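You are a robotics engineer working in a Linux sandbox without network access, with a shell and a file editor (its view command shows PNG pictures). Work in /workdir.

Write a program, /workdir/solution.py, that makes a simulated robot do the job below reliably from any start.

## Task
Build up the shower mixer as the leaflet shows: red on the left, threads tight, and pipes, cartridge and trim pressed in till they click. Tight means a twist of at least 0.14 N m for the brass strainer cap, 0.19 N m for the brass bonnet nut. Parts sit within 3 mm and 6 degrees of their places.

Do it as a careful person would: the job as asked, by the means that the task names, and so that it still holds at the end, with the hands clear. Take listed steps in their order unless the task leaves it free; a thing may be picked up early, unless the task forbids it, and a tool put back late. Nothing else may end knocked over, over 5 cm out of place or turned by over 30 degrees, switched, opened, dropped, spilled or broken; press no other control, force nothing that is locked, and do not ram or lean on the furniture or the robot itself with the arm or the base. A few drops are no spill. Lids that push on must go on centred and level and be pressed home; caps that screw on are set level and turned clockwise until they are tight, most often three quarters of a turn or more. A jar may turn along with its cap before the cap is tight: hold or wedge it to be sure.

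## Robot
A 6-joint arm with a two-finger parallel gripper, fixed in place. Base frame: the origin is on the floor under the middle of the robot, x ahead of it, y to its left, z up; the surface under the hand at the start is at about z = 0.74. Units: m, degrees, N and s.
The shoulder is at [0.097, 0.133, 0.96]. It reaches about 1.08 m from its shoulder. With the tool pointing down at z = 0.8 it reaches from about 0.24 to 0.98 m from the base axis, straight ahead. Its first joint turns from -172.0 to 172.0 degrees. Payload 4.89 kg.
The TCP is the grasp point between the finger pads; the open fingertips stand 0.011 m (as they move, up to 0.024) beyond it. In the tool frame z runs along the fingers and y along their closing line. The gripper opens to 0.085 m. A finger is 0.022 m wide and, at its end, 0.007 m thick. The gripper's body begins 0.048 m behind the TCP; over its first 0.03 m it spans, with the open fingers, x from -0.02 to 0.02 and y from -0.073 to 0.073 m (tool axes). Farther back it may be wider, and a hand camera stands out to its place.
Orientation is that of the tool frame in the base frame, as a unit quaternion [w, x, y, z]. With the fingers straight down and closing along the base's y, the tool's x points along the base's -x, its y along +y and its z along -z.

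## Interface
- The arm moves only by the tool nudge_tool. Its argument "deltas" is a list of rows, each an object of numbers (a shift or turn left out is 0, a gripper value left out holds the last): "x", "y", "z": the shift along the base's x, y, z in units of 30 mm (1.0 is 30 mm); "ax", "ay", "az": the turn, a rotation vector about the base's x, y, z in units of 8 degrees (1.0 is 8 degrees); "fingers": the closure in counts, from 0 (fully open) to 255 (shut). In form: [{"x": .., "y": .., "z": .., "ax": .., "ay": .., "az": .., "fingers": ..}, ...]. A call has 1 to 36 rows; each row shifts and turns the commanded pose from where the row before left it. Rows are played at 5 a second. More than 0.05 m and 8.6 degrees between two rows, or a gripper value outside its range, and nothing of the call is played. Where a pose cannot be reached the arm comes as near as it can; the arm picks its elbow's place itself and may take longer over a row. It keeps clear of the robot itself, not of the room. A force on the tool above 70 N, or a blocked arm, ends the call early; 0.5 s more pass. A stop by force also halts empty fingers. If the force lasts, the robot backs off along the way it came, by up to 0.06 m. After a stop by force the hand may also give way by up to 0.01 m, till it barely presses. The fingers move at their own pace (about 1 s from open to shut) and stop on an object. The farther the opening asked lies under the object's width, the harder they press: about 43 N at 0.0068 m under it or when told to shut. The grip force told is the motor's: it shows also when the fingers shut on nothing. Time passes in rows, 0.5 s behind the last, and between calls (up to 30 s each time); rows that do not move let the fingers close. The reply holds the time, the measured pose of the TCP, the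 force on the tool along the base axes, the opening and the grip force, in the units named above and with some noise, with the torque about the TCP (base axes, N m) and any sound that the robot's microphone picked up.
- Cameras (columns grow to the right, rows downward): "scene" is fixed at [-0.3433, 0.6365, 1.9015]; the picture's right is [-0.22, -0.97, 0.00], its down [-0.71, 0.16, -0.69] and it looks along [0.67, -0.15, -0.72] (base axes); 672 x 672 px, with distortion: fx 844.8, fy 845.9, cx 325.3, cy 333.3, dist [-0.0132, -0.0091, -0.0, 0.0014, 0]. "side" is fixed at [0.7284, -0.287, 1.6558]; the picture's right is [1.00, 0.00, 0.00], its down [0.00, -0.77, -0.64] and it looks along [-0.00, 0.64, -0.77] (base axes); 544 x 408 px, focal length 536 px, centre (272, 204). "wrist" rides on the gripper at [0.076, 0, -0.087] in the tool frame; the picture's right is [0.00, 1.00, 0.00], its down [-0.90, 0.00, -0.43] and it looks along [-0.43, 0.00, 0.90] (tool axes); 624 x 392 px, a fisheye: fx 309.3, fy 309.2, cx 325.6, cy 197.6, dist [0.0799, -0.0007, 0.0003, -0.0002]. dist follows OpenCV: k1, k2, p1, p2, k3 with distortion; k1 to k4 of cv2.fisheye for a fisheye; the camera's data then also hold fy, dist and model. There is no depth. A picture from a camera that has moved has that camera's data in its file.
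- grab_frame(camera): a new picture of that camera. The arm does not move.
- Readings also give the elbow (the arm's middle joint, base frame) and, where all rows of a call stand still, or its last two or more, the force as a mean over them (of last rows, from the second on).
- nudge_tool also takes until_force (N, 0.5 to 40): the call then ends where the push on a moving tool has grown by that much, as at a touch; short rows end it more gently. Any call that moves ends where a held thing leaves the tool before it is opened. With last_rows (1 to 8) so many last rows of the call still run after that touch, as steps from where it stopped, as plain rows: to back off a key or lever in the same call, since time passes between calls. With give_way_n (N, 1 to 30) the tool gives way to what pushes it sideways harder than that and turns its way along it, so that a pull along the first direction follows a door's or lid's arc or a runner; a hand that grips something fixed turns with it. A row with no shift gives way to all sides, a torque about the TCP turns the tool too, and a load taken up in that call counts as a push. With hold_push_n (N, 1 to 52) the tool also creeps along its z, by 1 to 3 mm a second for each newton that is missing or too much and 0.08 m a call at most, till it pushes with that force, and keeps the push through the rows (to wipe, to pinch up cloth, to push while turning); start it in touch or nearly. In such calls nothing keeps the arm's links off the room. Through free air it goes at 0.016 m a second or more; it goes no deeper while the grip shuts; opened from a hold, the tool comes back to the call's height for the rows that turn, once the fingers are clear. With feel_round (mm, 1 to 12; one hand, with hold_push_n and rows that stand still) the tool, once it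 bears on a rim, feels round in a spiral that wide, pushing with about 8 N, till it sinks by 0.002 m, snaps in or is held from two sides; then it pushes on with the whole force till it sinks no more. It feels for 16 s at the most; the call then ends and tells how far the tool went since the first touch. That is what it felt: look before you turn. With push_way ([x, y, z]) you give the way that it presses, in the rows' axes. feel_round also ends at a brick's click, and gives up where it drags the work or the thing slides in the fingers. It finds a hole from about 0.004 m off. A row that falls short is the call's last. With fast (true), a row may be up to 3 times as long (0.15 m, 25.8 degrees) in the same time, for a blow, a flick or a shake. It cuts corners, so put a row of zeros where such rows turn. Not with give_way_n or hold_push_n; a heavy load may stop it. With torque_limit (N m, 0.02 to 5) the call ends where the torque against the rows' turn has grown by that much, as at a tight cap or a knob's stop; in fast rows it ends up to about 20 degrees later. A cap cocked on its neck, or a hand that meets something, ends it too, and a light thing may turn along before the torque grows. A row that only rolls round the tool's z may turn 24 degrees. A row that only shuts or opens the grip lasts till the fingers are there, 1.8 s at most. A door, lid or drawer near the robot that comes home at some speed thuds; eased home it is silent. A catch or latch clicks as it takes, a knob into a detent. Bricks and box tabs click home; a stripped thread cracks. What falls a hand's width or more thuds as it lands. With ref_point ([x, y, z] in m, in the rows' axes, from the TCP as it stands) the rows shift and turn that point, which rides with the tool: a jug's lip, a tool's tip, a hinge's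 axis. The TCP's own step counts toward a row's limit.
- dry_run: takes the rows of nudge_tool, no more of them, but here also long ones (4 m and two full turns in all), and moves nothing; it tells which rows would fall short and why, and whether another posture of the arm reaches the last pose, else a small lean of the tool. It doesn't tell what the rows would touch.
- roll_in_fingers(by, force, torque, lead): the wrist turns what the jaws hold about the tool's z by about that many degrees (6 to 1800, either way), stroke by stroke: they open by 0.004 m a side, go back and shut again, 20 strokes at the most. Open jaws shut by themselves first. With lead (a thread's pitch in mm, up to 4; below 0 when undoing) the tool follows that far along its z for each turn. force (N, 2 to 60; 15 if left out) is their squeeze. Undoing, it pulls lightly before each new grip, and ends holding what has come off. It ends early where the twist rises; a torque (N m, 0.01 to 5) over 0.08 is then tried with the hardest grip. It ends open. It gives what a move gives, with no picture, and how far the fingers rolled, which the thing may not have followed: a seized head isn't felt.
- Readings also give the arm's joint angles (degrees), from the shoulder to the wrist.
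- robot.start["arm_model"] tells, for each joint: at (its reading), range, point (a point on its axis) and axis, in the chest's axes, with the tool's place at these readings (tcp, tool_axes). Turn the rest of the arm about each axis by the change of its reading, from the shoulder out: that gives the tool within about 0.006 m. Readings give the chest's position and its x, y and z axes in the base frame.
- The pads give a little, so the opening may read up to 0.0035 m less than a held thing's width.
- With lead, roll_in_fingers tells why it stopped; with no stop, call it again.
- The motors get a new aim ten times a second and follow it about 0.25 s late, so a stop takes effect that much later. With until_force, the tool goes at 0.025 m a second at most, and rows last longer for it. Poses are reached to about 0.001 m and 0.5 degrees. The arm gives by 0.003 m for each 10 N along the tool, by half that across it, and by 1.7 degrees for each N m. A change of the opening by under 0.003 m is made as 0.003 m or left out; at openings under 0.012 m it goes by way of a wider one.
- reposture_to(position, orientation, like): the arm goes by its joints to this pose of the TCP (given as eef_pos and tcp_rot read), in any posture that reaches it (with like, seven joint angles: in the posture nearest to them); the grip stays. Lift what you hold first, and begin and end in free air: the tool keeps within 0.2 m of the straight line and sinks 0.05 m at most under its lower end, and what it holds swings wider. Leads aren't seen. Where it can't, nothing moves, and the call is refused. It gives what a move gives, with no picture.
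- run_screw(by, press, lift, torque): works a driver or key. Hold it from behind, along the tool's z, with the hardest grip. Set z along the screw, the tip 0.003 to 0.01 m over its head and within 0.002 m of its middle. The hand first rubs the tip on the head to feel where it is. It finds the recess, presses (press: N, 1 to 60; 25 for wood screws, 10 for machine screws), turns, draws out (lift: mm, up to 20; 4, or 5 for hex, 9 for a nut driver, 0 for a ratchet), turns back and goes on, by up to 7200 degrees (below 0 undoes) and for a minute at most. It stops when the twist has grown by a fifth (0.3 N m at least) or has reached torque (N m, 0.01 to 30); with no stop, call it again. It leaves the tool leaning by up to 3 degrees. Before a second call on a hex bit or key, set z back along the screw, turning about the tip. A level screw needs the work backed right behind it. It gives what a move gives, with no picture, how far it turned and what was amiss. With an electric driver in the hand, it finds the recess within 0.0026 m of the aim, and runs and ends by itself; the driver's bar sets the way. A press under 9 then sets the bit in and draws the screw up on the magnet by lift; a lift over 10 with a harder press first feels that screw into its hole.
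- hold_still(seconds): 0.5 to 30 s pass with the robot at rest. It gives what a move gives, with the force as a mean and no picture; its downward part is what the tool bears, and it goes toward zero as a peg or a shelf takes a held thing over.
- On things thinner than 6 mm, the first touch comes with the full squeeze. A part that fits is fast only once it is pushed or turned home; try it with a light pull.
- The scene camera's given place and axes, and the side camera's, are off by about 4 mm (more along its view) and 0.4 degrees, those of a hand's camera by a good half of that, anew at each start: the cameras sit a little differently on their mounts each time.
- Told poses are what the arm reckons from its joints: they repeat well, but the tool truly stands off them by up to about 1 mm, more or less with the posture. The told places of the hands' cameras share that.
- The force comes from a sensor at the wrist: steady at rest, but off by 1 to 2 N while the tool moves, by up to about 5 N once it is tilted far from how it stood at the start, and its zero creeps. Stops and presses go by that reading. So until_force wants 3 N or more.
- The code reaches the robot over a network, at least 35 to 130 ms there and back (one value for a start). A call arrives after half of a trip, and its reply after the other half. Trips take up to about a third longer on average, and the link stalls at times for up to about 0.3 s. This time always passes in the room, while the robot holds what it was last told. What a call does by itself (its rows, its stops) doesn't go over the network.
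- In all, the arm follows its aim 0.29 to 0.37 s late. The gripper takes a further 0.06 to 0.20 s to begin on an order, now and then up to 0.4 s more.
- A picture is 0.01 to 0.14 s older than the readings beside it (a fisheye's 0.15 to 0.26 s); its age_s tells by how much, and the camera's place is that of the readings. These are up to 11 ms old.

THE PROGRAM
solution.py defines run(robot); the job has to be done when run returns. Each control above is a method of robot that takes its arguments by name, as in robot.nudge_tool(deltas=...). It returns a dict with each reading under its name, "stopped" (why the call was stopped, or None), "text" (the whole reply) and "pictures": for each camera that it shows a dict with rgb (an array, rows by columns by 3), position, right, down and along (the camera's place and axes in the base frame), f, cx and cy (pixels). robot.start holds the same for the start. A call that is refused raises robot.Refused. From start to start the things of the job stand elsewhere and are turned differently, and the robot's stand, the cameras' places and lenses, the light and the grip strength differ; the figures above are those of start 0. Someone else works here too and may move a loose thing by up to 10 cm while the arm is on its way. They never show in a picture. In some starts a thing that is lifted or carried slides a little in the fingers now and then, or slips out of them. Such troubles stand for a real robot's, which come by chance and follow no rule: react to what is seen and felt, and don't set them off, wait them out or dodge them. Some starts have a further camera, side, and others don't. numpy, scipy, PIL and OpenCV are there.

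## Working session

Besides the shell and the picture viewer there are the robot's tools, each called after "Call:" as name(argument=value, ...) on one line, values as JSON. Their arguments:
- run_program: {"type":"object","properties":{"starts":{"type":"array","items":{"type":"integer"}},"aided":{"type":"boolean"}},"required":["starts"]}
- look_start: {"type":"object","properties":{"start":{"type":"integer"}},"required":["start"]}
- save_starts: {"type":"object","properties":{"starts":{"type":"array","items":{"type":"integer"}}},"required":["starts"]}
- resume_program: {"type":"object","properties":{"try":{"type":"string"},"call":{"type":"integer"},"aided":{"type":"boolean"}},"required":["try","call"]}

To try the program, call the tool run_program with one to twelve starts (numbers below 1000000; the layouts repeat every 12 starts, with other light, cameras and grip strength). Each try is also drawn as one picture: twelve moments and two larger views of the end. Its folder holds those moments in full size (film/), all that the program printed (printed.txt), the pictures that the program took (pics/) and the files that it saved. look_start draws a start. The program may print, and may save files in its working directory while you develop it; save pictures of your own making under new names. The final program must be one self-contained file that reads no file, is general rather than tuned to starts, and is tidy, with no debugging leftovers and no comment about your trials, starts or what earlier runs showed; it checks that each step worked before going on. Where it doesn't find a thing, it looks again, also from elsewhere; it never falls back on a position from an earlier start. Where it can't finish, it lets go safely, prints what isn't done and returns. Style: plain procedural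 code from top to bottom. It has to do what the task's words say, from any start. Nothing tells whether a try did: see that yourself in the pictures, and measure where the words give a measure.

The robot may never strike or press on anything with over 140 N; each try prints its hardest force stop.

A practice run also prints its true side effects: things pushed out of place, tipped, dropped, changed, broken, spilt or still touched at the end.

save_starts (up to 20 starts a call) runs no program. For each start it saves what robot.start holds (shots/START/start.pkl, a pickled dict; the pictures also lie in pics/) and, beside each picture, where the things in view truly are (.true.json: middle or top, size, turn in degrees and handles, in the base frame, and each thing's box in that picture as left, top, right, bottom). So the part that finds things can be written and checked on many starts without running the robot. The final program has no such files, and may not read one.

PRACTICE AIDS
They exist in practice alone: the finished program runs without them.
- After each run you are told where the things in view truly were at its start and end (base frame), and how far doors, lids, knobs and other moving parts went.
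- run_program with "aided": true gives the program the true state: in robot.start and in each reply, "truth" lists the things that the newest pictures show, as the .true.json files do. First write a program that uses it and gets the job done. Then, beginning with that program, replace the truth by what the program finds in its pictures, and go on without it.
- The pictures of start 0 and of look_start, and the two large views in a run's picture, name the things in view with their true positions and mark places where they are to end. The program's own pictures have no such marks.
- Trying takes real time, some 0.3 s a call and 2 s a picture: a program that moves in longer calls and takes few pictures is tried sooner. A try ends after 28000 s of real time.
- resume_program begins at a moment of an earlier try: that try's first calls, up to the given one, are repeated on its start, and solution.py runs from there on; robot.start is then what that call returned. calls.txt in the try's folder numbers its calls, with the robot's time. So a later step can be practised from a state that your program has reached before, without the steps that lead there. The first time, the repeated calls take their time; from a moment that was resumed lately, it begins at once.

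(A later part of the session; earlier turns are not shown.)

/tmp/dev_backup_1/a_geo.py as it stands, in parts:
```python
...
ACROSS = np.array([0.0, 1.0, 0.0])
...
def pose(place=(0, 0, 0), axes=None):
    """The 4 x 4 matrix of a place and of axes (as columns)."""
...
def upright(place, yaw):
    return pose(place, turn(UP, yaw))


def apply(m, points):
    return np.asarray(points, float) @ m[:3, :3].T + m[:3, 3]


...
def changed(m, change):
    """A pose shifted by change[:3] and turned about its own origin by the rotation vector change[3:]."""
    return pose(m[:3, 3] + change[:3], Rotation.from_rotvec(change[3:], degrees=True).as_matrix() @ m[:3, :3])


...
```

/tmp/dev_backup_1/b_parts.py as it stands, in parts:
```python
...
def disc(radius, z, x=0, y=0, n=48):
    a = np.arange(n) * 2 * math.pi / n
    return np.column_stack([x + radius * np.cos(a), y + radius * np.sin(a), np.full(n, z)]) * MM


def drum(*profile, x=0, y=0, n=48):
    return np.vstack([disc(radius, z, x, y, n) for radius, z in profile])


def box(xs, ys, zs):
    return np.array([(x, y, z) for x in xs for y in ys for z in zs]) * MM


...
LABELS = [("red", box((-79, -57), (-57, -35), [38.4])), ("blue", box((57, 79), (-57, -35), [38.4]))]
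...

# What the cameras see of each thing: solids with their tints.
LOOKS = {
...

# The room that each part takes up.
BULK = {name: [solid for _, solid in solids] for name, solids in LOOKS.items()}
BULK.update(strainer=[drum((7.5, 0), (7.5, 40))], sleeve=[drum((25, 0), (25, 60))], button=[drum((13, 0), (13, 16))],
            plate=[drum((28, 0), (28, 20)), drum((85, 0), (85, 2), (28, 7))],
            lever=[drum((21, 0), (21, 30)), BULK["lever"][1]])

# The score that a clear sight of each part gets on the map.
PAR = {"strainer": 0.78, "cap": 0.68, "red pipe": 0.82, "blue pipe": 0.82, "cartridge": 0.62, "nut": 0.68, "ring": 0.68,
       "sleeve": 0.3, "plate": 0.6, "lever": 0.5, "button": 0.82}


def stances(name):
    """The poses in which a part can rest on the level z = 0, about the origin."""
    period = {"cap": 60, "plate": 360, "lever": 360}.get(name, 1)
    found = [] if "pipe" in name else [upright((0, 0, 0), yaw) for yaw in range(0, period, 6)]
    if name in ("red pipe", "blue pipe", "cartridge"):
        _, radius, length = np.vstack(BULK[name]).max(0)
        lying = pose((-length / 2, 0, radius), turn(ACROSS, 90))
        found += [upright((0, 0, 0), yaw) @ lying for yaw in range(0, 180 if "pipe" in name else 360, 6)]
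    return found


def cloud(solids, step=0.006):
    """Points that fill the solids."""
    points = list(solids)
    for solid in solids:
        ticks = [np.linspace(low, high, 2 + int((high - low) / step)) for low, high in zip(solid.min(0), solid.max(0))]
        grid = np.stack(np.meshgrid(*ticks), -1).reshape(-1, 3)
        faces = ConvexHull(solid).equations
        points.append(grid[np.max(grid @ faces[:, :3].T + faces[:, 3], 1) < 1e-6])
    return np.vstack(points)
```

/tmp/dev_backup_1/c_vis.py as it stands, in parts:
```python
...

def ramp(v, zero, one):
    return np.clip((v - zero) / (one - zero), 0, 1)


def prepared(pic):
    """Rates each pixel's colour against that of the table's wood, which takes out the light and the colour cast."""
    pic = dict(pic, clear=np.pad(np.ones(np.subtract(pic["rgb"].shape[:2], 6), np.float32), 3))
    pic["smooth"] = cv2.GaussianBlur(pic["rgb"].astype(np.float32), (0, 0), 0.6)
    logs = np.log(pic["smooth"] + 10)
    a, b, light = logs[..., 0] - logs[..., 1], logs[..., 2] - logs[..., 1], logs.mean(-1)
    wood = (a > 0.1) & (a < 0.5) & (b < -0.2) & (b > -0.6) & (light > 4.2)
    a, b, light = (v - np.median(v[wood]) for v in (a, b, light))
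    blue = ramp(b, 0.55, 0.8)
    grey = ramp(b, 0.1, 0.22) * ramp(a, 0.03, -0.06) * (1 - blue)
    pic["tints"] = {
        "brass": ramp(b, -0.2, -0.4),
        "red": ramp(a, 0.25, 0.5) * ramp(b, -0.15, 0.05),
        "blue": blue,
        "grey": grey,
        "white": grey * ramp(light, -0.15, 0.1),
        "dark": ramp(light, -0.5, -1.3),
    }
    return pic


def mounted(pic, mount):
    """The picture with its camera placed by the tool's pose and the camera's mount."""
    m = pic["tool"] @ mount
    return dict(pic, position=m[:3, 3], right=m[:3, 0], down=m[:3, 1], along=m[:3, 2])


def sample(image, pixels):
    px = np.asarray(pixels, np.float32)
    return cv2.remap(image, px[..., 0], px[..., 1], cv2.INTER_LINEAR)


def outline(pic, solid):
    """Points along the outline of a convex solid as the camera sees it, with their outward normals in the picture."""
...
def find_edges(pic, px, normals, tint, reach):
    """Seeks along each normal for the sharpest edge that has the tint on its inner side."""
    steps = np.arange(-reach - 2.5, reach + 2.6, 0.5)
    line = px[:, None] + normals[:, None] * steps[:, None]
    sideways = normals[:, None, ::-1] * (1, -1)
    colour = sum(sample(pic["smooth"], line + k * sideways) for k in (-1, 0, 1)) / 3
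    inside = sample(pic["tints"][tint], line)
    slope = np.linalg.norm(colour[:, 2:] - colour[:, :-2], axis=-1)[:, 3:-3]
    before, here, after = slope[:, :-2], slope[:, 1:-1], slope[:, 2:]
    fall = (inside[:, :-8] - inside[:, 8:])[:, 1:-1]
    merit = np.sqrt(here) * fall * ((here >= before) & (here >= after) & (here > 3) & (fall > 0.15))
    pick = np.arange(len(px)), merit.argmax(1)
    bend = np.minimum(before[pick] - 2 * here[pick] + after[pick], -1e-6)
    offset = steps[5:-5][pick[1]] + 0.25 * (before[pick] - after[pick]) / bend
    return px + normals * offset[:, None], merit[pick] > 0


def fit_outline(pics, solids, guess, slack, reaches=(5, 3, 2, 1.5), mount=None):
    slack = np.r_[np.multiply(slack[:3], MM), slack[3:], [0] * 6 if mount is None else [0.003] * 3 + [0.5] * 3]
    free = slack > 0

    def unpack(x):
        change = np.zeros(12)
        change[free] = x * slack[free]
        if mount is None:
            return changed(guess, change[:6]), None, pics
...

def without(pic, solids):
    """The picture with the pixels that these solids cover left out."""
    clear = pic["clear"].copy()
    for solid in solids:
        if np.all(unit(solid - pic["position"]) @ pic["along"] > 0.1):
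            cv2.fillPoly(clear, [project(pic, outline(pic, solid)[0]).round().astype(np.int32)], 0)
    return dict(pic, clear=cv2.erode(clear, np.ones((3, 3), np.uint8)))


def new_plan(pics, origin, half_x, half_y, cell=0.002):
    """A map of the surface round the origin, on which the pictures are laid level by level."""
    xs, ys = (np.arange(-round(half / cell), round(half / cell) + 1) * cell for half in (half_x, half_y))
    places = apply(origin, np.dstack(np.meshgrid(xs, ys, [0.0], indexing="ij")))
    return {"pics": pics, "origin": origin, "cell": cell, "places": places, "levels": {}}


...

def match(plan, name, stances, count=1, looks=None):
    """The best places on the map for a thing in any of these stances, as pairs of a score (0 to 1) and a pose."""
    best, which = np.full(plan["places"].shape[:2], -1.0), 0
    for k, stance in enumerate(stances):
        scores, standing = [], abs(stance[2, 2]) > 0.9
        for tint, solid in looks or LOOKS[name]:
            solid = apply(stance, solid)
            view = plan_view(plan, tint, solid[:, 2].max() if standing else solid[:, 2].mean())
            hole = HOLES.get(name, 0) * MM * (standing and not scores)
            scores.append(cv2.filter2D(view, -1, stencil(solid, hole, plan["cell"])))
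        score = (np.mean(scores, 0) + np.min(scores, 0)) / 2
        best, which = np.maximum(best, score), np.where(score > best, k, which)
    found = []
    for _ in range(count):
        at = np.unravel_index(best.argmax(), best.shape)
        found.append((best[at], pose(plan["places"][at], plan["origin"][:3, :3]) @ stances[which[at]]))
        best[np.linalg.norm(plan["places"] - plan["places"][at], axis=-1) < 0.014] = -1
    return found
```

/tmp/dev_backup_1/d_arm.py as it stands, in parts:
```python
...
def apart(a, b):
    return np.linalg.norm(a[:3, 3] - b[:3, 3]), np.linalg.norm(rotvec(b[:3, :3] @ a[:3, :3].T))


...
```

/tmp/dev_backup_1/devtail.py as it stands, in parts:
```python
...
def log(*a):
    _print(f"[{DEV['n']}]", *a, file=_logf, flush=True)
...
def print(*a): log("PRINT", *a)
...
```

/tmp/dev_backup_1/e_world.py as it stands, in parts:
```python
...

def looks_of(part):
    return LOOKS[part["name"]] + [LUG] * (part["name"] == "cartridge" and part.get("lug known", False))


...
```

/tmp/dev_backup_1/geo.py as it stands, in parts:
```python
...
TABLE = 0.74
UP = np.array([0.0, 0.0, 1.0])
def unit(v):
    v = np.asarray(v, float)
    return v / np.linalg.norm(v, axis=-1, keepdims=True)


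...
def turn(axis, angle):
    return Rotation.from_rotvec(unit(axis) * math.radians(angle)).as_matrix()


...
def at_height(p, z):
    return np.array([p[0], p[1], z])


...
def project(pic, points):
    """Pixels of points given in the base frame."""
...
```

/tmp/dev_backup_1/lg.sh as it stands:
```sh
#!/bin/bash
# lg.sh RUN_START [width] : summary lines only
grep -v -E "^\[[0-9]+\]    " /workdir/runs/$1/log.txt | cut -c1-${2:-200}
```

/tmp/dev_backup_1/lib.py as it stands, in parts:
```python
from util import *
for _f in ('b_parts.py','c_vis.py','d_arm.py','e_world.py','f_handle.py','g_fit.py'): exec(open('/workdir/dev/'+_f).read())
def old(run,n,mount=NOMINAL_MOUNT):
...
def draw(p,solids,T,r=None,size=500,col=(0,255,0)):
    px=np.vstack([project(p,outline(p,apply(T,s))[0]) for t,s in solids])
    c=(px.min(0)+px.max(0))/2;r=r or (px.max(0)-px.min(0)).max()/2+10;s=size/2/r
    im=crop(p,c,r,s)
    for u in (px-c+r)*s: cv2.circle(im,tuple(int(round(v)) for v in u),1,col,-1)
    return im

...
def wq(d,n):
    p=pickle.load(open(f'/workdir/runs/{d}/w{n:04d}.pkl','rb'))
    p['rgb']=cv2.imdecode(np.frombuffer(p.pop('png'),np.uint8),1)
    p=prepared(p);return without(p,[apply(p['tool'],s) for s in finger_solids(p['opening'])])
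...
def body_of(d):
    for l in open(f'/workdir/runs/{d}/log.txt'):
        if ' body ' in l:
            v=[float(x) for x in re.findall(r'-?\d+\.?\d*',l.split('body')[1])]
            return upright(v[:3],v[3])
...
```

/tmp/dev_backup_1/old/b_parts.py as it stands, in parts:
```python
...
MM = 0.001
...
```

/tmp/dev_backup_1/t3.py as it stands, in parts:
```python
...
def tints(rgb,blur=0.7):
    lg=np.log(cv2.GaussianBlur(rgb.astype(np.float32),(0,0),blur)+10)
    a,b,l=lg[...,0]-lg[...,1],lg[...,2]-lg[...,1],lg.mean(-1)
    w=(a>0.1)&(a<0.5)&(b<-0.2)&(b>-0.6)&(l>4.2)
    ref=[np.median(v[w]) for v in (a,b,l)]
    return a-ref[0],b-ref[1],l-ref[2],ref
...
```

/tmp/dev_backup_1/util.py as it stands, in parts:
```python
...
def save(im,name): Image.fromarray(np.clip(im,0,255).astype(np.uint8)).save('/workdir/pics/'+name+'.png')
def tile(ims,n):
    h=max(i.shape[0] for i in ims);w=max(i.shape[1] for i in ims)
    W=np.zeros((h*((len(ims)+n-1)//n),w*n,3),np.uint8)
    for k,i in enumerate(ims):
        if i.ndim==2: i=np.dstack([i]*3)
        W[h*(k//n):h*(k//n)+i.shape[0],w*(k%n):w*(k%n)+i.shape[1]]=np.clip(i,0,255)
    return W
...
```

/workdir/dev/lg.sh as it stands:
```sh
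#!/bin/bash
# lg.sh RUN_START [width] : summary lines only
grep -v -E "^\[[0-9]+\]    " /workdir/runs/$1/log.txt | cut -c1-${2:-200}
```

Call:
run_program(starts=[43], aided=true)

```text
start 43: the program ran to its end; ended at 11 s after 67 calls; force stops 0; side effects: none; picture: runs/019_start43/film.png
truly, at the start (base frame, m): inlet strainer middle [0.073, 0.633, 0.76], turned 39.0 degrees; inlet strainer middle [0.305, 0.833, 0.76], turned 51.0 degrees; red limit ring middle [0.113, 0.923, 0.746], turned -144.0 degrees; chrome sleeve middle [0.127, 0.664, 0.77], turned 179.0 degrees; red supply pipe middle [-0.037, 0.755, 0.748], turned 96.0 degrees; brass strainer cap middle [0.105, 0.522, 0.753], turned 170.0 degrees; blue supply pipe middle [0.391, 0.8, 0.748], turned -95.0 degrees; brass strainer cap middle [0.238, 0.639, 0.753], turned 123.0 degrees; valve cartridge middle [-0.179, 0.605, 0.753], turned -62.0 degrees; brass bonnet nut middle [0.674, 0.706, 0.749], turned 26.0 degrees; chrome trim plate middle [-0.045, 0.845, 0.763], turned -151.0 degrees; shower lever middle [0.428, 0.904, 0.755], turned -173.0 degrees; white lever button middle [0.185, 0.93, 0.748], turned 87.0 degrees
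truly, at the end (base frame, m): inlet strainer middle [0.073, 0.633, 0.76], turned 39.0 degrees; inlet strainer middle [0.305, 0.833, 0.76], turned 51.0 degrees; red limit ring middle [0.113, 0.923, 0.746], turned -144.0 degrees; chrome sleeve middle [0.127, 0.664, 0.77], turned 179.0 degrees; red supply pipe middle [-0.037, 0.755, 0.748], turned 96.0 degrees; brass strainer cap middle [0.105, 0.522, 0.753], turned 170.0 degrees; blue supply pipe middle [0.391, 0.8, 0.748], turned -95.0 degrees; brass strainer cap middle [0.238, 0.639, 0.753], turned 123.0 degrees; valve cartridge middle [-0.179, 0.605, 0.753], turned -62.0 degrees; brass bonnet nut middle [0.674, 0.706, 0.749], turned 26.0 degrees; chrome trim plate middle [-0.045, 0.845, 0.763], turned -151.0 degrees; shower lever middle [0.428, 0.904, 0.755], turned -173.0 degrees; white lever button middle [0.185, 0.93, 0.748], turned 87.0 degrees
```

```bash
cd /workdir; dev/lg.sh 019_start43 420
```

```text
[12] 0.77 0.25 0.27 0.25 0.25 0.25 0.25 0.25 0.25 0.25 0.25 0.25
[12] [0.06, -0.0, 1.39] [0.06, -0.0, 1.39] [0.06, -0.0, 1.39] [0.06, -0.0, 1.39] [0.06, -0.0, 1.39]
[23] 0.85 0.22 0.22 0.22 0.22 0.22 0.22 0.27 0.28 0.30 0.33 0.37
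[23] [-0.05, -0.11, 1.36] [-0.0, -0.12, 1.36] [0.04, -0.1, 1.37] [0.07, -0.06, 1.38] [0.06, -0.01, 1.39]
[34] 0.93 0.19 0.19 0.19 0.19 0.19 0.31 0.33 0.33 0.36 0.40 0.45
[34] [-0.03, -0.11, 1.36] [0.0, -0.13, 1.36] [0.05, -0.1, 1.37] [0.07, -0.05, 1.38] [0.06, 0.0, 1.39]
[45] 1.03  -    -    -    -    -   0.36 0.37 0.37 0.40 0.45 0.49
[45] [-0.02, -0.11, 1.36] [0.01, -0.12, 1.36] [0.05, -0.1, 1.37] [0.07, -0.05, 1.38] [0.06, 0.0, 1.39]
[56] 1.12  -    -    -    -    -   0.37 0.39 0.39 0.42 0.46 0.51
[56] [-0.01, -0.1, 1.37] [0.02, -0.12, 1.37] [0.05, -0.09, 1.37] [0.07, -0.05, 1.38] [0.06, 0.0, 1.39]
[67] 1.2  -    -    -    -    -   0.36 0.37 0.37 0.42 0.46 0.51
[67] [-0.02, -0.11, 1.36] [0.01, -0.13, 1.36] [0.05, -0.09, 1.38] [0.07, -0.04, 1.38] [0.06, 0.0, 1.39]
[67] done, real s 17 sim 3.4
```

```bash
cd /workdir/dev; python - <<'E'
import re
def sub(f, a, b, n=1):
    s = open(f).read(); assert a in s, (f, a); open(f, 'w').write(s.replace(a, b, n))
s = open('b_parts.py').read()
i = s.index('# What the cameras see of each thing'); j = s.index('def cloud(')
s = s[:i] + '''# The room that each part takes up.
PIPE = drum((7.5, 0), (7.5, 90))
BULK = {
    "strainer": [drum((7.5, 0), (7.5, 40))],
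    "cap": [drum((17.4, 0), (17.4, 23.5), (15, 26), n=6) @ turn(UP, 30)],
    "red pipe": [PIPE],
    "blue pipe": [PIPE],
    "cartridge": [drum((12, 0), (13.4, 1.5), (13.4, 50)), drum((8.5, 50), (8.5, 87)), drum((4.7, 87), (4.7, 106))],
    "nut": [drum((21.7, 0), (21.7, 16.5), (20.2, 18))],
    "ring": [drum((15, 0), (15, 12))],
    "sleeve": [drum((25, 0), (25, 60))],
    "plate": [drum((28, 0), (28, 20)), drum((85, 0), (85, 2), (28, 7))],
    "lever": [drum((21, 0), (21, 26), (17.5, 30)), box((21, 85), (-5.5, 5.5), (17, 24))],
    "button": [drum((13, 7), (13, 14.5), (11.5, 16)), drum((7.5, 0), (7.5, 7))],
}

# What the cameras see of each thing as it usually rests: solids with their tints.
LOOKS = {
    "body": [("brass", box((-126, 126), (-14, 14), [56]))] + LABELS,
    "ports": [("dark", disc(13.6, 105)), ("dark", disc(7.6, 82.1, -66)), ("dark", disc(7.6, 82.1, 66))] + LABELS,
    "leaflet": [("grey", box((-210, 210), (0, 12), [8]))],
    "strainer": [("white", drum((7.5, 30), (7.5, 40)))],
    "cap": [("brass", BULK["cap"][0])],
    "red pipe": [("red", PIPE)],
    "blue pipe": [("blue", PIPE)],
    "cartridge": list(zip(("white", "grey", "brass"), BULK["cartridge"])),
    "nut": [("brass", BULK["nut"][0])],
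    "ring": [("red", BULK["ring"][0])],
    "sleeve": [("grey", disc(25, 60)), ("dark", disc(22.5, 60))],
    "plate": [("grey", disc(85, 2)), ("red", disc(11, 5, -57)), ("blue", disc(11, 5, 57))],
    "lever": [("grey", drum((21, 25), (17.5, 30))), ("grey", box((21, 85), (-5.5, 5.5), (19, 23)))],
    "button": [("grey", BULK["button"][0])],
}
FALLEN_LOOKS = {
    "strainer": [("grey", BULK["strainer"][0])] + LOOKS["strainer"],
    "sleeve": [("chrome", drum((22.5, 0), (22.5, 60)))],
    "lever": [("chrome", solid) for solid in BULK["lever"]],
    "button": [("grey", solid) for solid in BULK["button"]],
}
# Edges within a part's outline that tell its two ends apart.
RIMS = {"strainer": [disc(7.5, 30)], "cap": [disc(12, 0)], "nut": [disc(10, 18), disc(18.5, 0)],
        "lever": [disc(8, 30), disc(17.5, 30), disc(5, 0), disc(21, 0)], "button": [disc(7.5, 0)]}
HOLES = {"nut": 10, "ring": 8.5, "sleeve": 22.5, "plate": 28, "lever": 8}
LUG = ("blue", box((13, 17.5), (-2.4, 2.4), (45, 50)))
END_FOR_END = pose((0, 0, 0.09), turn((1, 0, 0), 180))

# The tilts at which each part can rest, the usual one first, and the score that a clear sight of it gets on the map.
TILTS = {"strainer": (0, 90, 180), "cap": (0, 90, 180), "red pipe": (90,), "blue pipe": (90,), "cartridge": (90, 0),
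         "nut": (0, 90, 180), "ring": (0, 90), "sleeve": (0, 90), "plate": (0,), "lever": (0, 90, -90, 180),
         "button": (0, 45, 90, 180)}
PAR = {"strainer": 0.78, "cap": 0.68, "red pipe": 0.82, "blue pipe": 0.82, "cartridge": 0.62, "nut": 0.68, "ring": 0.68,
       "sleeve": 0.3, "plate": 0.6, "lever": 0.5, "button": 0.82}


def tilt_of(where):
    return math.degrees(math.acos(np.clip(where[2, 2], -1, 1)))


def looks_of(name, where):
    return FALLEN_LOOKS[name] if name in FALLEN_LOOKS and tilt_of(where) > 25 else LOOKS[name]


def centre_of(name):
    """The point half way up a part's axis."""
    return np.vstack(BULK[name])[:, 2].max() / 2 * UP


def resting(name, axes):
    """The pose in which a part with these axes rests on the level z = 0, with its centre over the origin."""
    return pose(at_height(-axes @ centre_of(name), -np.min(np.vstack(BULK[name]) @ axes[2])), axes)


def stances(name, tilt):
    """The poses in which a part can rest at this tilt, turned every way."""
    axes = turn(ACROSS, tilt)
    if name == "lever":
        axes = turn(ACROSS, 10 * (abs(tilt) == 90)) @ turn((1, 0, 0), tilt)
    if tilt % 180:
        period = 180 if name in ("red pipe", "blue pipe", "ring", "sleeve") else 360
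    else:
        period = {"cap": 60, "plate": 360, "lever": 360}.get(name, 1)
    return [resting(name, turn(UP, yaw) @ axes) for yaw in range(0, period, 6)]


''' + s[j:]
open('b_parts.py', 'w').write(s)

sub('c_vis.py', '''    pic["tints"] = {
        "brass": ramp(b, -0.2, -0.4),''', '''    brass, dark = ramp(b, -0.2, -0.4), ramp(light, -0.5, -1.3)
    pic["tints"] = {
        "brass": brass,''')
sub('c_vis.py', '''        "dark": ramp(light, -0.5, -1.3),
''', '''        "dark": dark,
        "chrome": np.maximum(grey, ramp(light, -0.35, -0.8) * (1 - brass) * (1 - blue)),
''')
sub('c_vis.py', '''    """Seeks along each normal for the sharpest edge that has the tint on its inner side."""''',
 '''    """Seeks along each normal for the sharpest edge that has the tint on its inner side, or for any clear edge."""''')
sub('c_vis.py', '''    inside = sample(pic["tints"][tint], line)
''', '')
sub('c_vis.py', '''    fall = (inside[:, :-8] - inside[:, 8:])[:, 1:-1]
''', '''    if tint:
        inside = sample(pic["tints"][tint], line)
        fall = (inside[:, :-8] - inside[:, 8:])[:, 1:-1]
    else:
        fall = 1.0 * (here > EDGE * (np.linalg.norm(colour, axis=-1)[:, 5:-5] + 40))
''')
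sub('c_vis.py', '''def ramp(''', '''EDGE = 0.035


def ramp(''')
s = open('c_vis.py').read()
i = s.index('def fit_outline('); j = s.index('def without(')
s = s[:i] + '''def hidden(points, eye, hulls):
    """Which of the points lie behind one of the hulls, as seen from the eye."""
    between = points[:, None] + unit(eye - points)[:, None] * np.array([[2], [4], [7], [11], [17], [26]]) * MM
    return sum((np.max(between @ faces[:, :3].T + faces[:, 3], -1) < -0.0004).sum(1) for faces in hulls) > 0


def fit_outline(pics, looks, guess, slack, reaches=(5, 3, 2, 1.5), bulk=(), mount=None):
    """Shifts and turns a pose, within the slack (mm, degrees), until the outlines lie on edges in the pictures.

    Tells the pose, the share of the outline's points that lie on edges, and their number. Given the camera's mount,
    it corrects that too.
    """
    slack = np.r_[np.multiply(slack[:3], MM), slack[3:], [0] * 6 if mount is None else [0.003] * 3 + [0.5] * 3]
    free, hulls = slack > 0, [ConvexHull(solid).equations for solid in bulk]

    def unpack(x):
        change = np.zeros(12)
        change[free] = x * slack[free]
        if mount is None:
            return changed(guess, change[:6]), None, pics
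        new_mount = changed(mount, change[6:])
        return changed(guess, change[:6]), new_mount, [mounted(pic, new_mount) for pic in pics]

    def misses(x):
        where, _, views = unpack(x)
        return np.concatenate([np.sum((project(view, apply(where, points)) - edges) * normals, 1)
                               for view, (points, edges, normals) in zip(views, matches)])

    x = np.zeros(free.sum())
    for reach in reaches:
        where, _, views = unpack(x)
        matches, in_sight, back = [], 0, np.linalg.inv(where)
        for view in views:
            found = []
            for tint, solid in looks:
                points, normals = outline(view, apply(where, solid))
                px, points = project(view, points), apply(back, points)
                edges, ok = find_edges(view, px, normals, tint, reach)
                seen = (sample(view["clear"], px[None])[0] > 0.99) > hidden(points, apply(back, view["position"]), hulls)
                in_sight += seen.sum()
                found.append((points[ok & seen], edges[ok & seen], normals[ok & seen]))
            matches.append([np.vstack(column) for column in zip(*found)])
        for _ in range(4):
            miss = misses(x)
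            slopes = np.column_stack([(misses(x + 0.001 * e) - miss) / 0.001 for e in np.eye(len(x))])
            weight = 1 / (1 + (3 * miss / reach) ** 2)
            x = x - np.linalg.solve(slopes.T * weight @ slopes + np.eye(len(x)), slopes.T * weight @ miss + x)
    (where, new_mount, _), hits = unpack(x), np.sum(abs(misses(x)) < 0.8)
    return {"pose": where, "quality": hits / max(in_sight, 30), "hits": hits, "points": in_sight, "mount": new_mount}


''' + s[j:]
s = s.replace('def match(plan, name, stances, count=1, looks=None):', 'def match(plan, name, options, count=1):')
s = s.replace('''        scores, standing = [], abs(stance[2, 2]) > 0.9
        for tint, solid in looks or LOOKS[name]:''', '''        scores, standing = [], abs(stance[2, 2]) > 0.9
        for tint, solid in looks_of(name, stance):''').replace('enumerate(stances)', 'enumerate(options)').replace('@ stances[which[at]]', '@ options[which[at]]')
s = s.replace('''(standing and not scores)''', '''(stance[2, 2] > 0.9 and not scores)''')
open('c_vis.py', 'w').write(s)
E
cat > t22.py <<'E'
# stance recognition offline on 017 data
from lib import *
import sys,time
def hypotheses(name, pics, spot):
    plan = new_plan(pics, pose(spot), 0.04, 0.04, 0.002)
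    out=[]
    for tilt in TILTS[name]:
        sc, where = match(plan, name, stances(name, tilt))[0]
        guesses=[where]
        if tilt % 180 and name in RIMS and name != 'lever':
            c = apply(where, centre_of(name)); guesses.append(pose(c) @ upright((0,0,0),180) @ pose(-c) @ where)
        for g in guesses:
            f = fit_outline(pics, looks_of(name, g), g, (3,3,0,0,0,6), (6,4,2), BULK[name])
            f = fit_outline(pics, [(None, s) for s in BULK[name] + RIMS.get(name, [])], f['pose'], (2,2,0,0,0,3), (3,2,1.5), BULK[name])
            out.append((tilt, sc/PAR[name], f))
    return out
if __name__=='__main__':
  ims=[]
  for name in sys.argv[1:]:
    for s in (36,38,39,37,44,42):
      d=f'017_start{s}';B=body_of(d)
      for l in open(f'/workdir/runs/{d}/log.txt'):
        m=re.match(r'\[(\d+)\] DROP (\w+) .* tilt (\d+) .* at \[(.*?)\]',l)
        if not m or m[2]!=name or int(m[3])<3: continue
        c=apply(B,np.array(eval(m[4]))/1000)
        if c[2]>0.79: continue
        n=int(m[1]);pics=[wq(d,n+k) for k in (2,4,6)];t=time.time()
        H=hypotheses(name,pics,at_height(c,TABLE))
        sc=[f['hits']-0.35*f['points'] for _,_,f in H];k=int(np.argmax(sc))
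        print(s,n,name,m[3],'->',H[k][0],'|',' '.join(f"{t_}:{r:.2f}/{f['quality']:.2f}/{v:.0f}" for (t_,r,f),v in zip(H,sc)),f'{time.time()-t:.1f}s')
        ims.append(draw(pics[0],[(None,x) for x in BULK[name]+RIMS.get(name,[])],H[k][2]['pose'],size=240))
  save(tile(ims,5),'a')
E
python t22.py lever button cap strainer sleeve nut
```

```text
Traceback (most recent call last):
  File "/workdir/dev/t22.py", line 28, in <module>
    H=hypotheses(name,pics,at_height(c,TABLE))
  File "/workdir/dev/t22.py", line 8, in hypotheses
    sc, where = match(plan, name, stances(name, tilt))[0]
                ~~~~~^^^^^^^^^^^^^^^^^^^^^^^^^^^^^^^^^
  File "<string>", line 180, in match
TypeError: looks_of() takes 1 positional argument but 2 were given
```

View /workdir/pics/a.png

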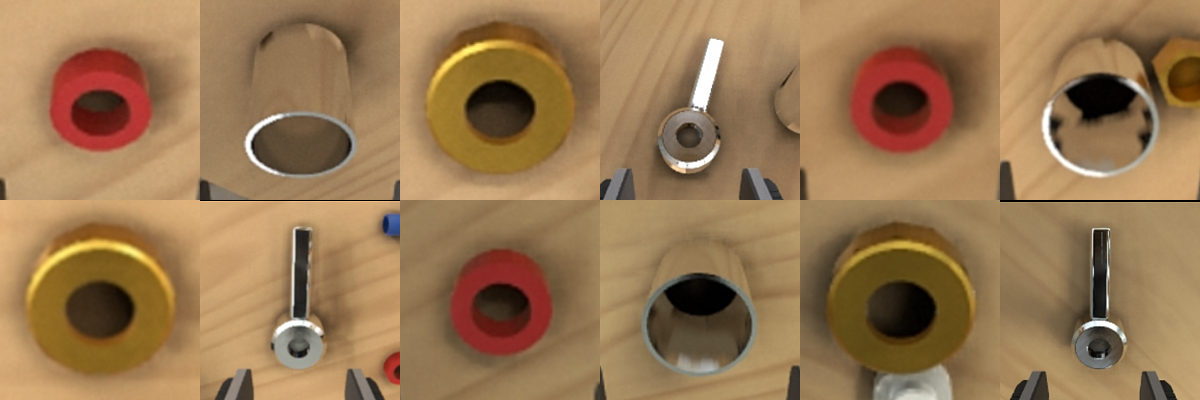

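```bash
cd /workdir/dev; sed -i 's/looks_of(part)/marks_of(part)/' e_world.py g_fit.py; python t22.py lever button cap strainer sleeve nut
```

```text
36 47 lever 180 -> 180 | 0:0.34/0.27/-63 90:0.49/0.19/-107 -90:0.48/0.24/-77 180:0.70/0.78/304 1.1s
38 44 lever 180 -> 180 | 0:0.62/0.24/-89 90:0.44/0.21/-95 -90:0.46/0.16/-130 180:0.52/0.74/278 1.1s
39 48 lever 90 -> 0 | 0:0.71/0.25/-84 90:0.68/0.16/-128 -90:0.69/0.20/-100 180:0.76/0.17/-126 1.1s
37 46 lever 180 -> 180 | 0:0.54/0.28/-56 90:0.55/0.24/-75 -90:0.57/0.22/-89 180:0.78/0.80/309 1.1s
44 45 lever 180 -> 180 | 0:0.55/0.30/-43 90:0.78/0.21/-92 -90:0.78/0.09/-160 180:0.82/0.81/321 1.1s
36 69 button 180 -> 180 | 0:0.94/0.47/16 45:0.67/0.38/5 45:0.67/0.21/-23 90:0.62/0.31/-8 90:0.62/0.28/-13 180:0.61/0.79/122 0.6s
38 66 button 45 -> 0 | 0:1.08/0.48/17 45:0.72/0.39/7 45:0.72/0.39/8 90:0.63/0.21/-28 90:0.63/0.13/-42 180:0.61/0.13/-60 0.5s
39 68 button 180 -> 180 | 0:0.94/0.34/-1 45:0.69/0.27/-13 45:0.69/0.29/-10 90:0.62/0.30/-9 90:0.62/0.20/-28 180:0.60/0.71/100 0.5s
37 67 button 90 -> 90 | 0:0.88/0.30/-7 45:0.75/0.63/46 45:0.75/0.35/0 90:0.67/0.68/62 90:0.67/0.39/7 180:0.72/0.19/-42 0.5s
42 54 button 180 -> 180 | 0:0.93/0.37/3 45:0.67/0.38/5 45:0.67/0.31/-6 90:0.62/0.32/-6 90:0.62/0.27/-15 180:0.62/0.64/78 0.5s
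36 159 cap 180 -> 0 | 0:1.17/0.54/34 90:1.11/0.27/-18 90:1.11/0.27/-20 180:1.04/0.43/26 0.2s
36 178 cap 86 -> 90 | 0:1.05/0.23/-22 90:1.19/0.65/68 90:1.19/0.56/48 180:0.93/0.25/-30 0.2s
38 145 cap 180 -> 180 | 0:1.17/0.33/-3 90:1.12/0.26/-21 90:1.12/0.28/-15 180:1.05/0.85/154 0.2s
38 165 cap 180 -> 180 | 0:1.23/0.39/8 90:1.07/0.31/-9 90:1.07/0.31/-9 180:1.13/0.87/160 0.2s
39 127 cap 180 -> 180 | 0:1.19/0.40/9 90:1.08/0.28/-15 90:1.08/0.23/-29 180:1.10/0.81/141 0.2s
39 146 cap 180 -> 180 | 0:1.09/0.50/28 90:1.08/0.24/-25 90:1.08/0.30/-12 180:0.97/0.88/163 0.2s
36 242 strainer 90 -> 90 | 0:0.44/0.24/-19 90:0.98/0.82/91 90:0.98/0.71/69 180:0.34/0.18/-27 0.3s
36 261 strainer 90 -> 90 | 0:0.34/0.10/-41 90:1.06/0.89/104 90:1.06/0.73/75 180:0.30/0.13/-36 0.3s
38 203 strainer 90 -> 90 | 0:0.33/0.17/-30 90:1.03/0.76/79 90:1.03/0.65/58 180:0.28/0.18/-27 0.3s
38 222 strainer 90 -> 90 | 0:0.38/0.08/-45 90:1.09/0.80/87 90:1.09/0.69/65 180:0.32/0.26/-15 0.3s
39 186 strainer 90 -> 90 | 0:0.32/0.07/-48 90:1.00/0.84/97 90:1.00/0.72/72 180:0.31/0.19/-26 0.3s
39 207 strainer 90 -> 90 | 0:0.34/0.21/-24 90:1.01/0.81/89 90:1.01/0.69/67 180:0.28/0.08/-45 0.3s
36 209 sleeve 90 -> 90 | 0:0.30/0.07/-91 90:1.37/0.71/133 0.1s
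38 184 sleeve 90 -> 90 | 0:0.24/0.17/-61 90:1.74/0.55/74 0.1s
39 165 sleeve 90 -> 90 | 0:0.23/0.07/-91 90:1.70/0.63/105 0.1s
39 106 nut 18 -> 0 | 0:1.23/0.39/12 90:0.82/0.18/-53 90:0.82/0.21/-43 180:1.14/0.28/-28 0.3s
```

View /workdir/pics/a.png

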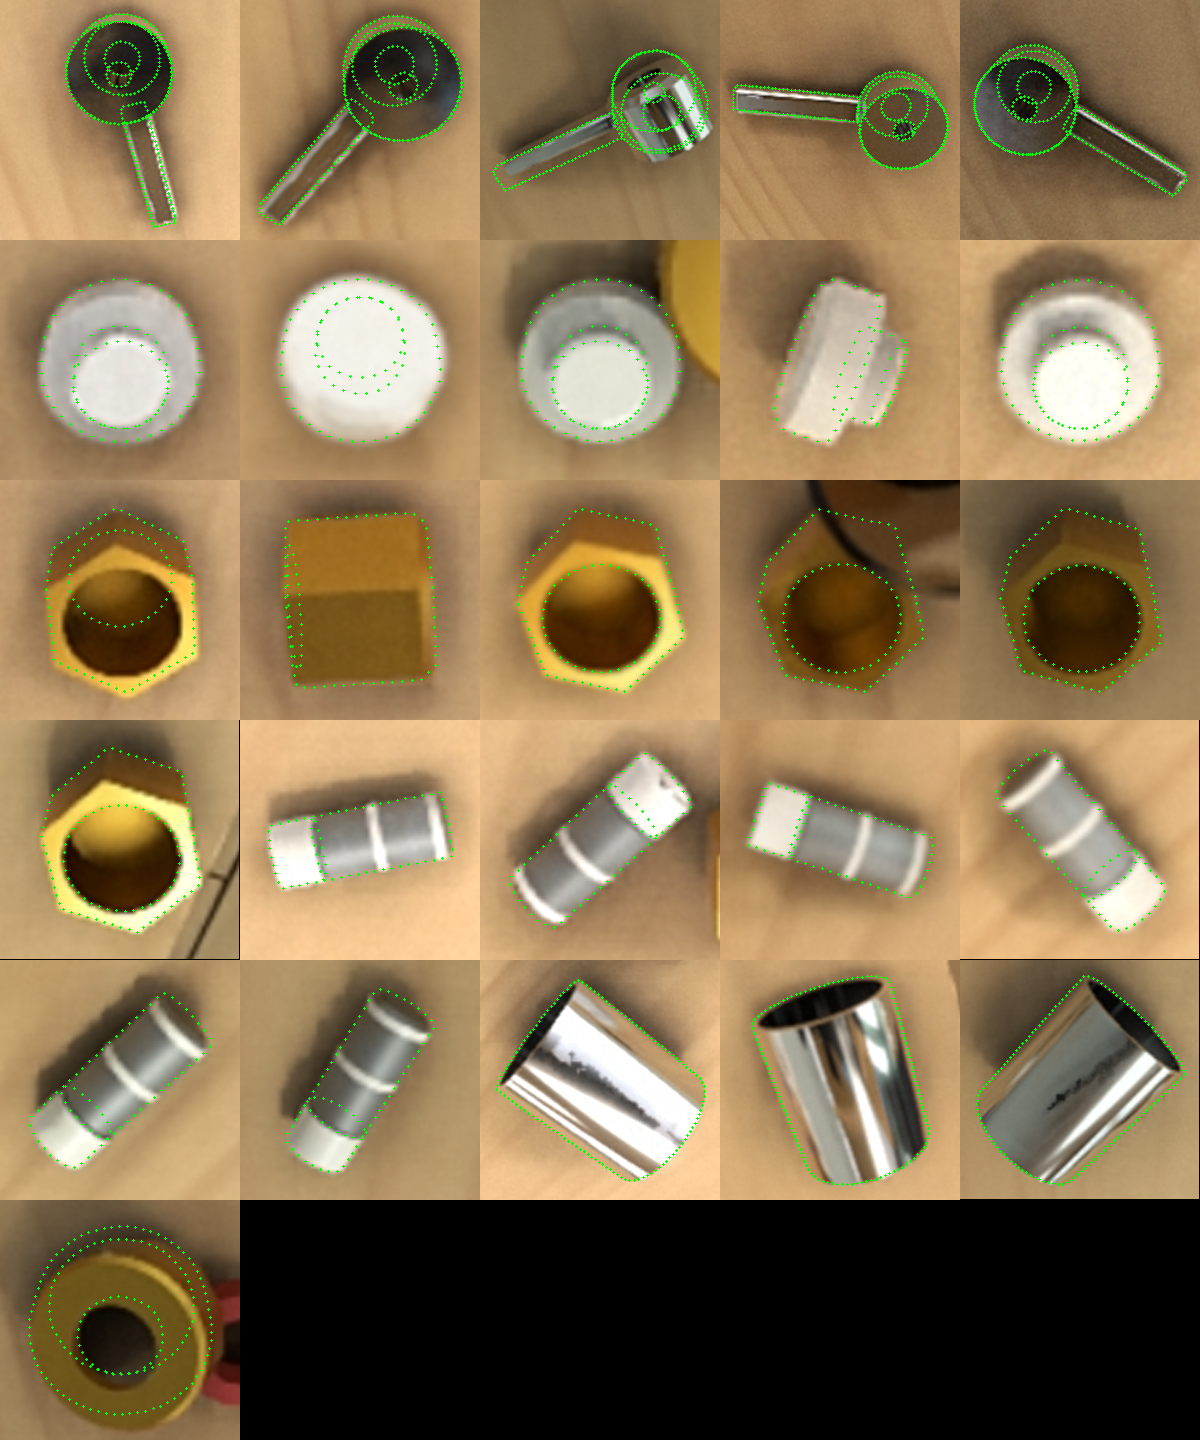

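```bash
cd /workdir/dev; cat > t22.py <<'E'
# stance recognition offline on 017 data
from lib import *
import sys,time
def hypotheses(name, pics, spot):
    plan = new_plan(pics, pose(spot), 0.04, 0.04, 0.002)
    edges = [(None, s) for s in BULK[name] + RIMS.get(name, [])]
    out=[]
    for tilt in TILTS[name]:
        options = stances(name, tilt); size = 2 if name == "cap" and tilt != 90 else 4
        best=[]
        for k in range(0, len(options), size):
            sc, g = match(plan, name, options[k:k + size])[0]
            f = fit_outline(pics, edges, g, (4,4,0,0,0,10), (9,6,4,2), BULK[name])
            best.append((tilt, sc/PAR[name], f))
        out.append(max(best,key=lambda e:e[2]['hits']-0.35*e[2]['points']))
    e=max(out,key=lambda e:e[2]['hits']-0.35*e[2]['points'])
    out.append(('free',e[1],fit_outline(pics, edges, e[2]['pose'], (4,4,4,10,10,10), (9,6,4,2), BULK[name])))
    return out
if __name__=='__main__':
  ims=[]
  for name in sys.argv[1:]:
    for s in (36,38,39,37,44,42):
      d=f'017_start{s}';B=body_of(d)
      for l in open(f'/workdir/runs/{d}/log.txt'):
        m=re.match(r'\[(\d+)\] DROP (\w+) .* tilt (\d+) .* at \[(.*?)\]',l)
        if not m or m[2]!=name or int(m[3])<3: continue
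        c=apply(B,np.array(eval(m[4]))/1000)
        if c[2]>0.79: continue
        n=int(m[1]);pics=[wq(d,n+k) for k in (2,4,6)];t=time.time()
        H=hypotheses(name,pics,at_height(c,TABLE))
        sc=[f['hits']-0.35*f['points'] for _,_,f in H];k=int(np.argmax(sc[:-1]))
        print(s,n,name,m[3],'->',H[k][0],round(tilt_of(H[-1][2]['pose'])),'|',' '.join(f"{t_}:{f['quality']:.2f}/{v:.0f}" for (t_,r,f),v in zip(H,sc)),f'{time.time()-t:.1f}s')
        if name in('lever','nut') and int(m[3])<100: ims+=[draw(p,[(None,x) for x in BULK[name]+RIMS.get(name,[])],H[-1][2]['pose'],size=400) for p in pics]
  save(tile(ims,3),'a')
E
python t22.py lever button cap nut ring
```

```text
36 47 lever 180 -> 180 179 | 0:0.22/-102 90:0.18/-116 -90:0.23/-81 180:0.74/271 free:0.74/272 6.5s
38 44 lever 180 -> 180 180 | 0:0.28/-59 90:0.22/-91 -90:0.25/-68 180:0.74/274 free:0.73/271 6.3s
39 48 lever 90 -> 180 176 | 0:0.21/-110 90:0.17/-118 -90:0.17/-123 180:0.22/-93 free:0.26/-66 6.2s
37 46 lever 180 -> 180 180 | 0:0.25/-78 90:0.23/-84 -90:0.22/-87 180:0.73/263 free:0.75/280 6.0s
44 45 lever 180 -> 180 179 | 0:0.25/-78 90:0.25/-64 -90:0.26/-57 180:0.80/310 free:0.76/288 6.3s
36 69 button 180 -> 180 178 | 0:0.29/-8 45:0.43/14 90:0.32/-6 180:0.77/115 free:0.71/101 1.7s
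38 66 button 45 -> 45 39 | 0:0.53/23 45:0.73/63 90:0.40/10 180:0.13/-61 free:0.77/69 1.6s
39 68 button 180 -> 180 176 | 0:0.32/-4 45:0.44/16 90:0.35/1 180:0.68/92 free:0.68/94 1.6s
37 67 button 90 -> 90 87 | 0:0.35/1 45:0.64/47 90:0.69/63 180:0.19/-42 free:0.80/85 1.6s
42 54 button 180 -> 180 172 | 0:0.41/8 45:0.48/21 90:0.35/-1 180:0.62/74 free:0.43/23 1.5s
36 159 cap 180 -> 180 180 | 0:0.53/33 90:0.28/-15 180:0.91/171 free:0.88/162 0.8s
36 178 cap 86 -> 90 87 | 0:0.27/-14 90:0.65/69 180:0.26/-28 free:0.83/107 0.8s
38 145 cap 180 -> 180 179 | 0:0.37/3 90:0.34/-3 180:0.85/154 free:0.83/149 0.8s
38 165 cap 180 -> 180 180 | 0:0.40/9 90:0.31/-10 180:0.88/162 free:0.87/158 0.8s
39 127 cap 180 -> 180 180 | 0:0.40/9 90:0.33/-5 180:0.82/144 free:0.86/159 0.8s
39 146 cap 180 -> 180 180 | 0:0.48/25 90:0.39/9 180:0.88/163 free:0.87/160 0.8s
39 106 nut 18 -> 0 18 | 0:0.34/-4 90:0.22/-41 180:0.23/-48 free:0.72/119 0.9s
36 100 ring 180 -> 0 1 | 0:0.96/92 90:0.24/-15 free:0.96/92 0.3s
38 85 ring 180 -> 0 1 | 0:0.94/88 90:0.25/-14 free:0.92/86 0.3s
```

View /workdir/pics/a.png

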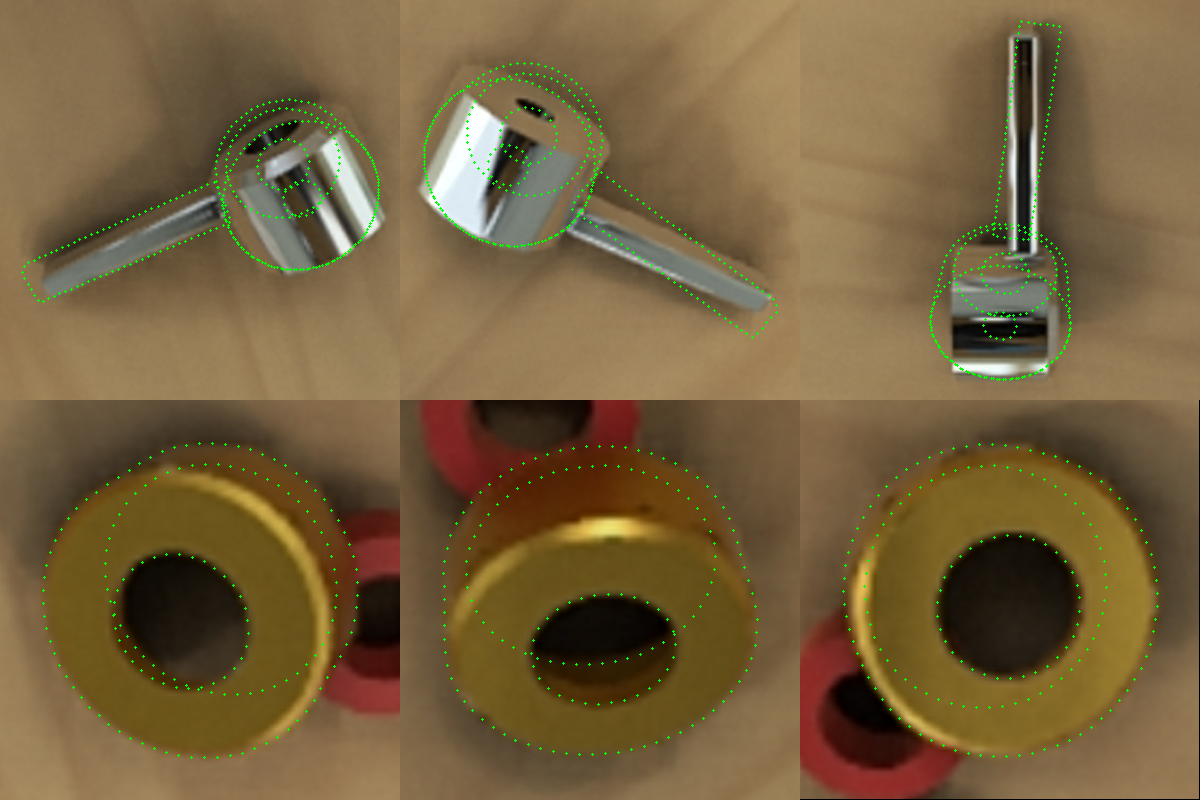

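```bash
cd /workdir/dev; cat > t23.py <<'E'
from t22 import *
d='017_start39';B=body_of(d);c=apply(B,np.array([378,-214,16])/1000);pics=[wq(d,48+k) for k in (2,4,6)]
name='lever';plan=new_plan(pics,pose(at_height(c,TABLE)),0.06,0.06,0.002);edges=[(None, s) for s in BULK[name] + RIMS.get(name, [])]
ims=[]
for tilt in (90,-90):
    sc,g=match(plan,name,stances(name,tilt))[0]
    f=fit_outline(pics, edges, g, (4,4,0,0,0,10), (9,6,4,2), BULK[name]);f2=fit_outline(pics, edges, g, (4,4,4,10,10,10), (6,4,2), BULK[name])
    print(tilt,sc,f['quality'],f2['quality'],apart(g,f['pose']),apart(g,f2['pose']))
    ims+=[draw(p,edges,g,size=330) for p in pics]
save(tile(ims,3),'a')
E
python t23.py
```

```text
90 0.40665149688720703 0.2054380664652568 0.21374045801526717 (np.float64(0.004650706864823243), np.float64(3.3906064420369773)) (np.float64(0.0025718948678925286), np.float64(4.106465119553748))
-90 0.4144937992095947 0.1661764705882353 0.19568345323741007 (np.float64(0.001629036733049132), np.float64(0.45663035661054285)) (np.float64(0.0023392342828612933), np.float64(5.9600442852825815))
```

View /workdir/pics/a.png

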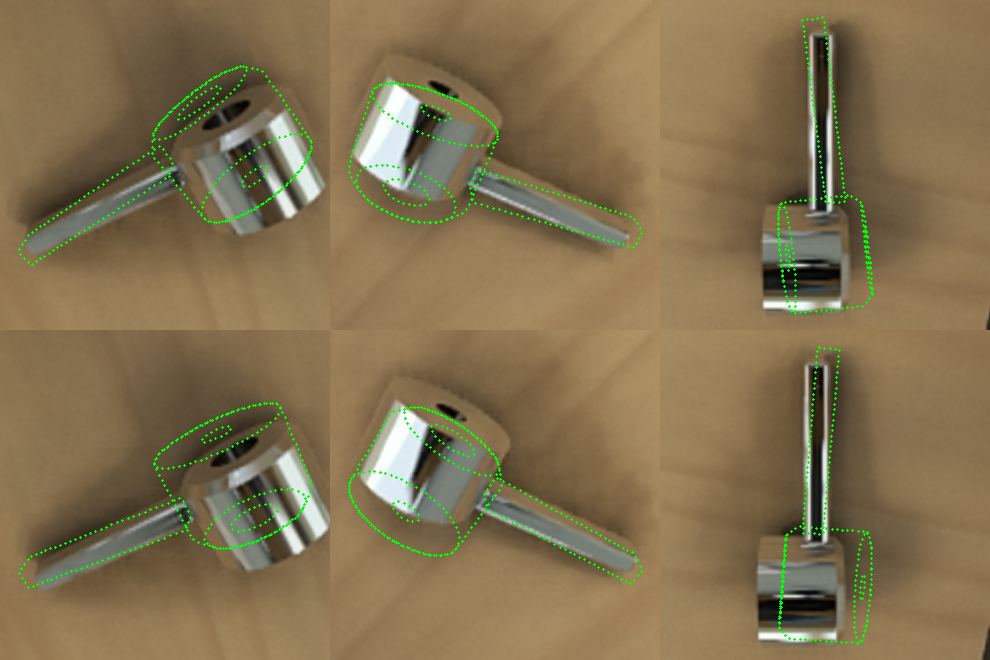

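```bash
cd /workdir/dev; sed -i 's/"chrome": np.maximum(grey, ramp(light, -0.35, -0.8) \* (1 - brass) \* (1 - blue)),/"chrome": np.maximum(grey, ramp(light, -0.7, -1.1) * (1 - brass) * (1 - blue)),/' c_vis.py; python t23.py; python t22.py lever sleeve
```

```text
90 0.4453526735305786 0.6717325227963525 0.493993993993994 (np.float64(0.00582959698232608), np.float64(1.3211277932016512)) (np.float64(0.003907753992777839), np.float64(1.9602233428502844))
-90 0.428588330745697 0.20579710144927535 0.1574468085106383 (np.float64(0.004549342724890847), np.float64(1.1999965096922487)) (np.float64(0.0046079468038229075), np.float64(1.885478200167989))
36 47 lever 180 -> 180 179 | 0:0.22/-102 90:0.24/-76 -90:0.23/-80 180:0.74/271 free:0.74/271 6.0s
38 44 lever 180 -> 180 180 | 0:0.28/-59 90:0.22/-91 -90:0.24/-72 180:0.74/275 free:0.73/272 6.2s
39 48 lever 90 -> 90 90 | 0:0.21/-110 90:0.67/212 -90:0.22/-79 180:0.23/-87 free:0.66/204 5.8s
37 46 lever 180 -> 180 180 | 0:0.25/-78 90:0.28/-46 -90:0.23/-82 180:0.76/283 free:0.78/297 6.3s
44 45 lever 180 -> 180 179 | 0:0.25/-78 90:0.27/-54 -90:0.26/-58 180:0.80/309 free:0.76/288 6.1s
36 209 sleeve 90 -> 90 90 | 0:0.06/-91 90:0.71/133 free:0.40/17 0.3s
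38 184 sleeve 90 -> 90 90 | 0:0.16/-67 90:0.54/70 free:0.51/59 0.4s
39 165 sleeve 90 -> 90 90 | 0:0.06/-93 90:0.63/104 free:0.63/106 0.4s
```

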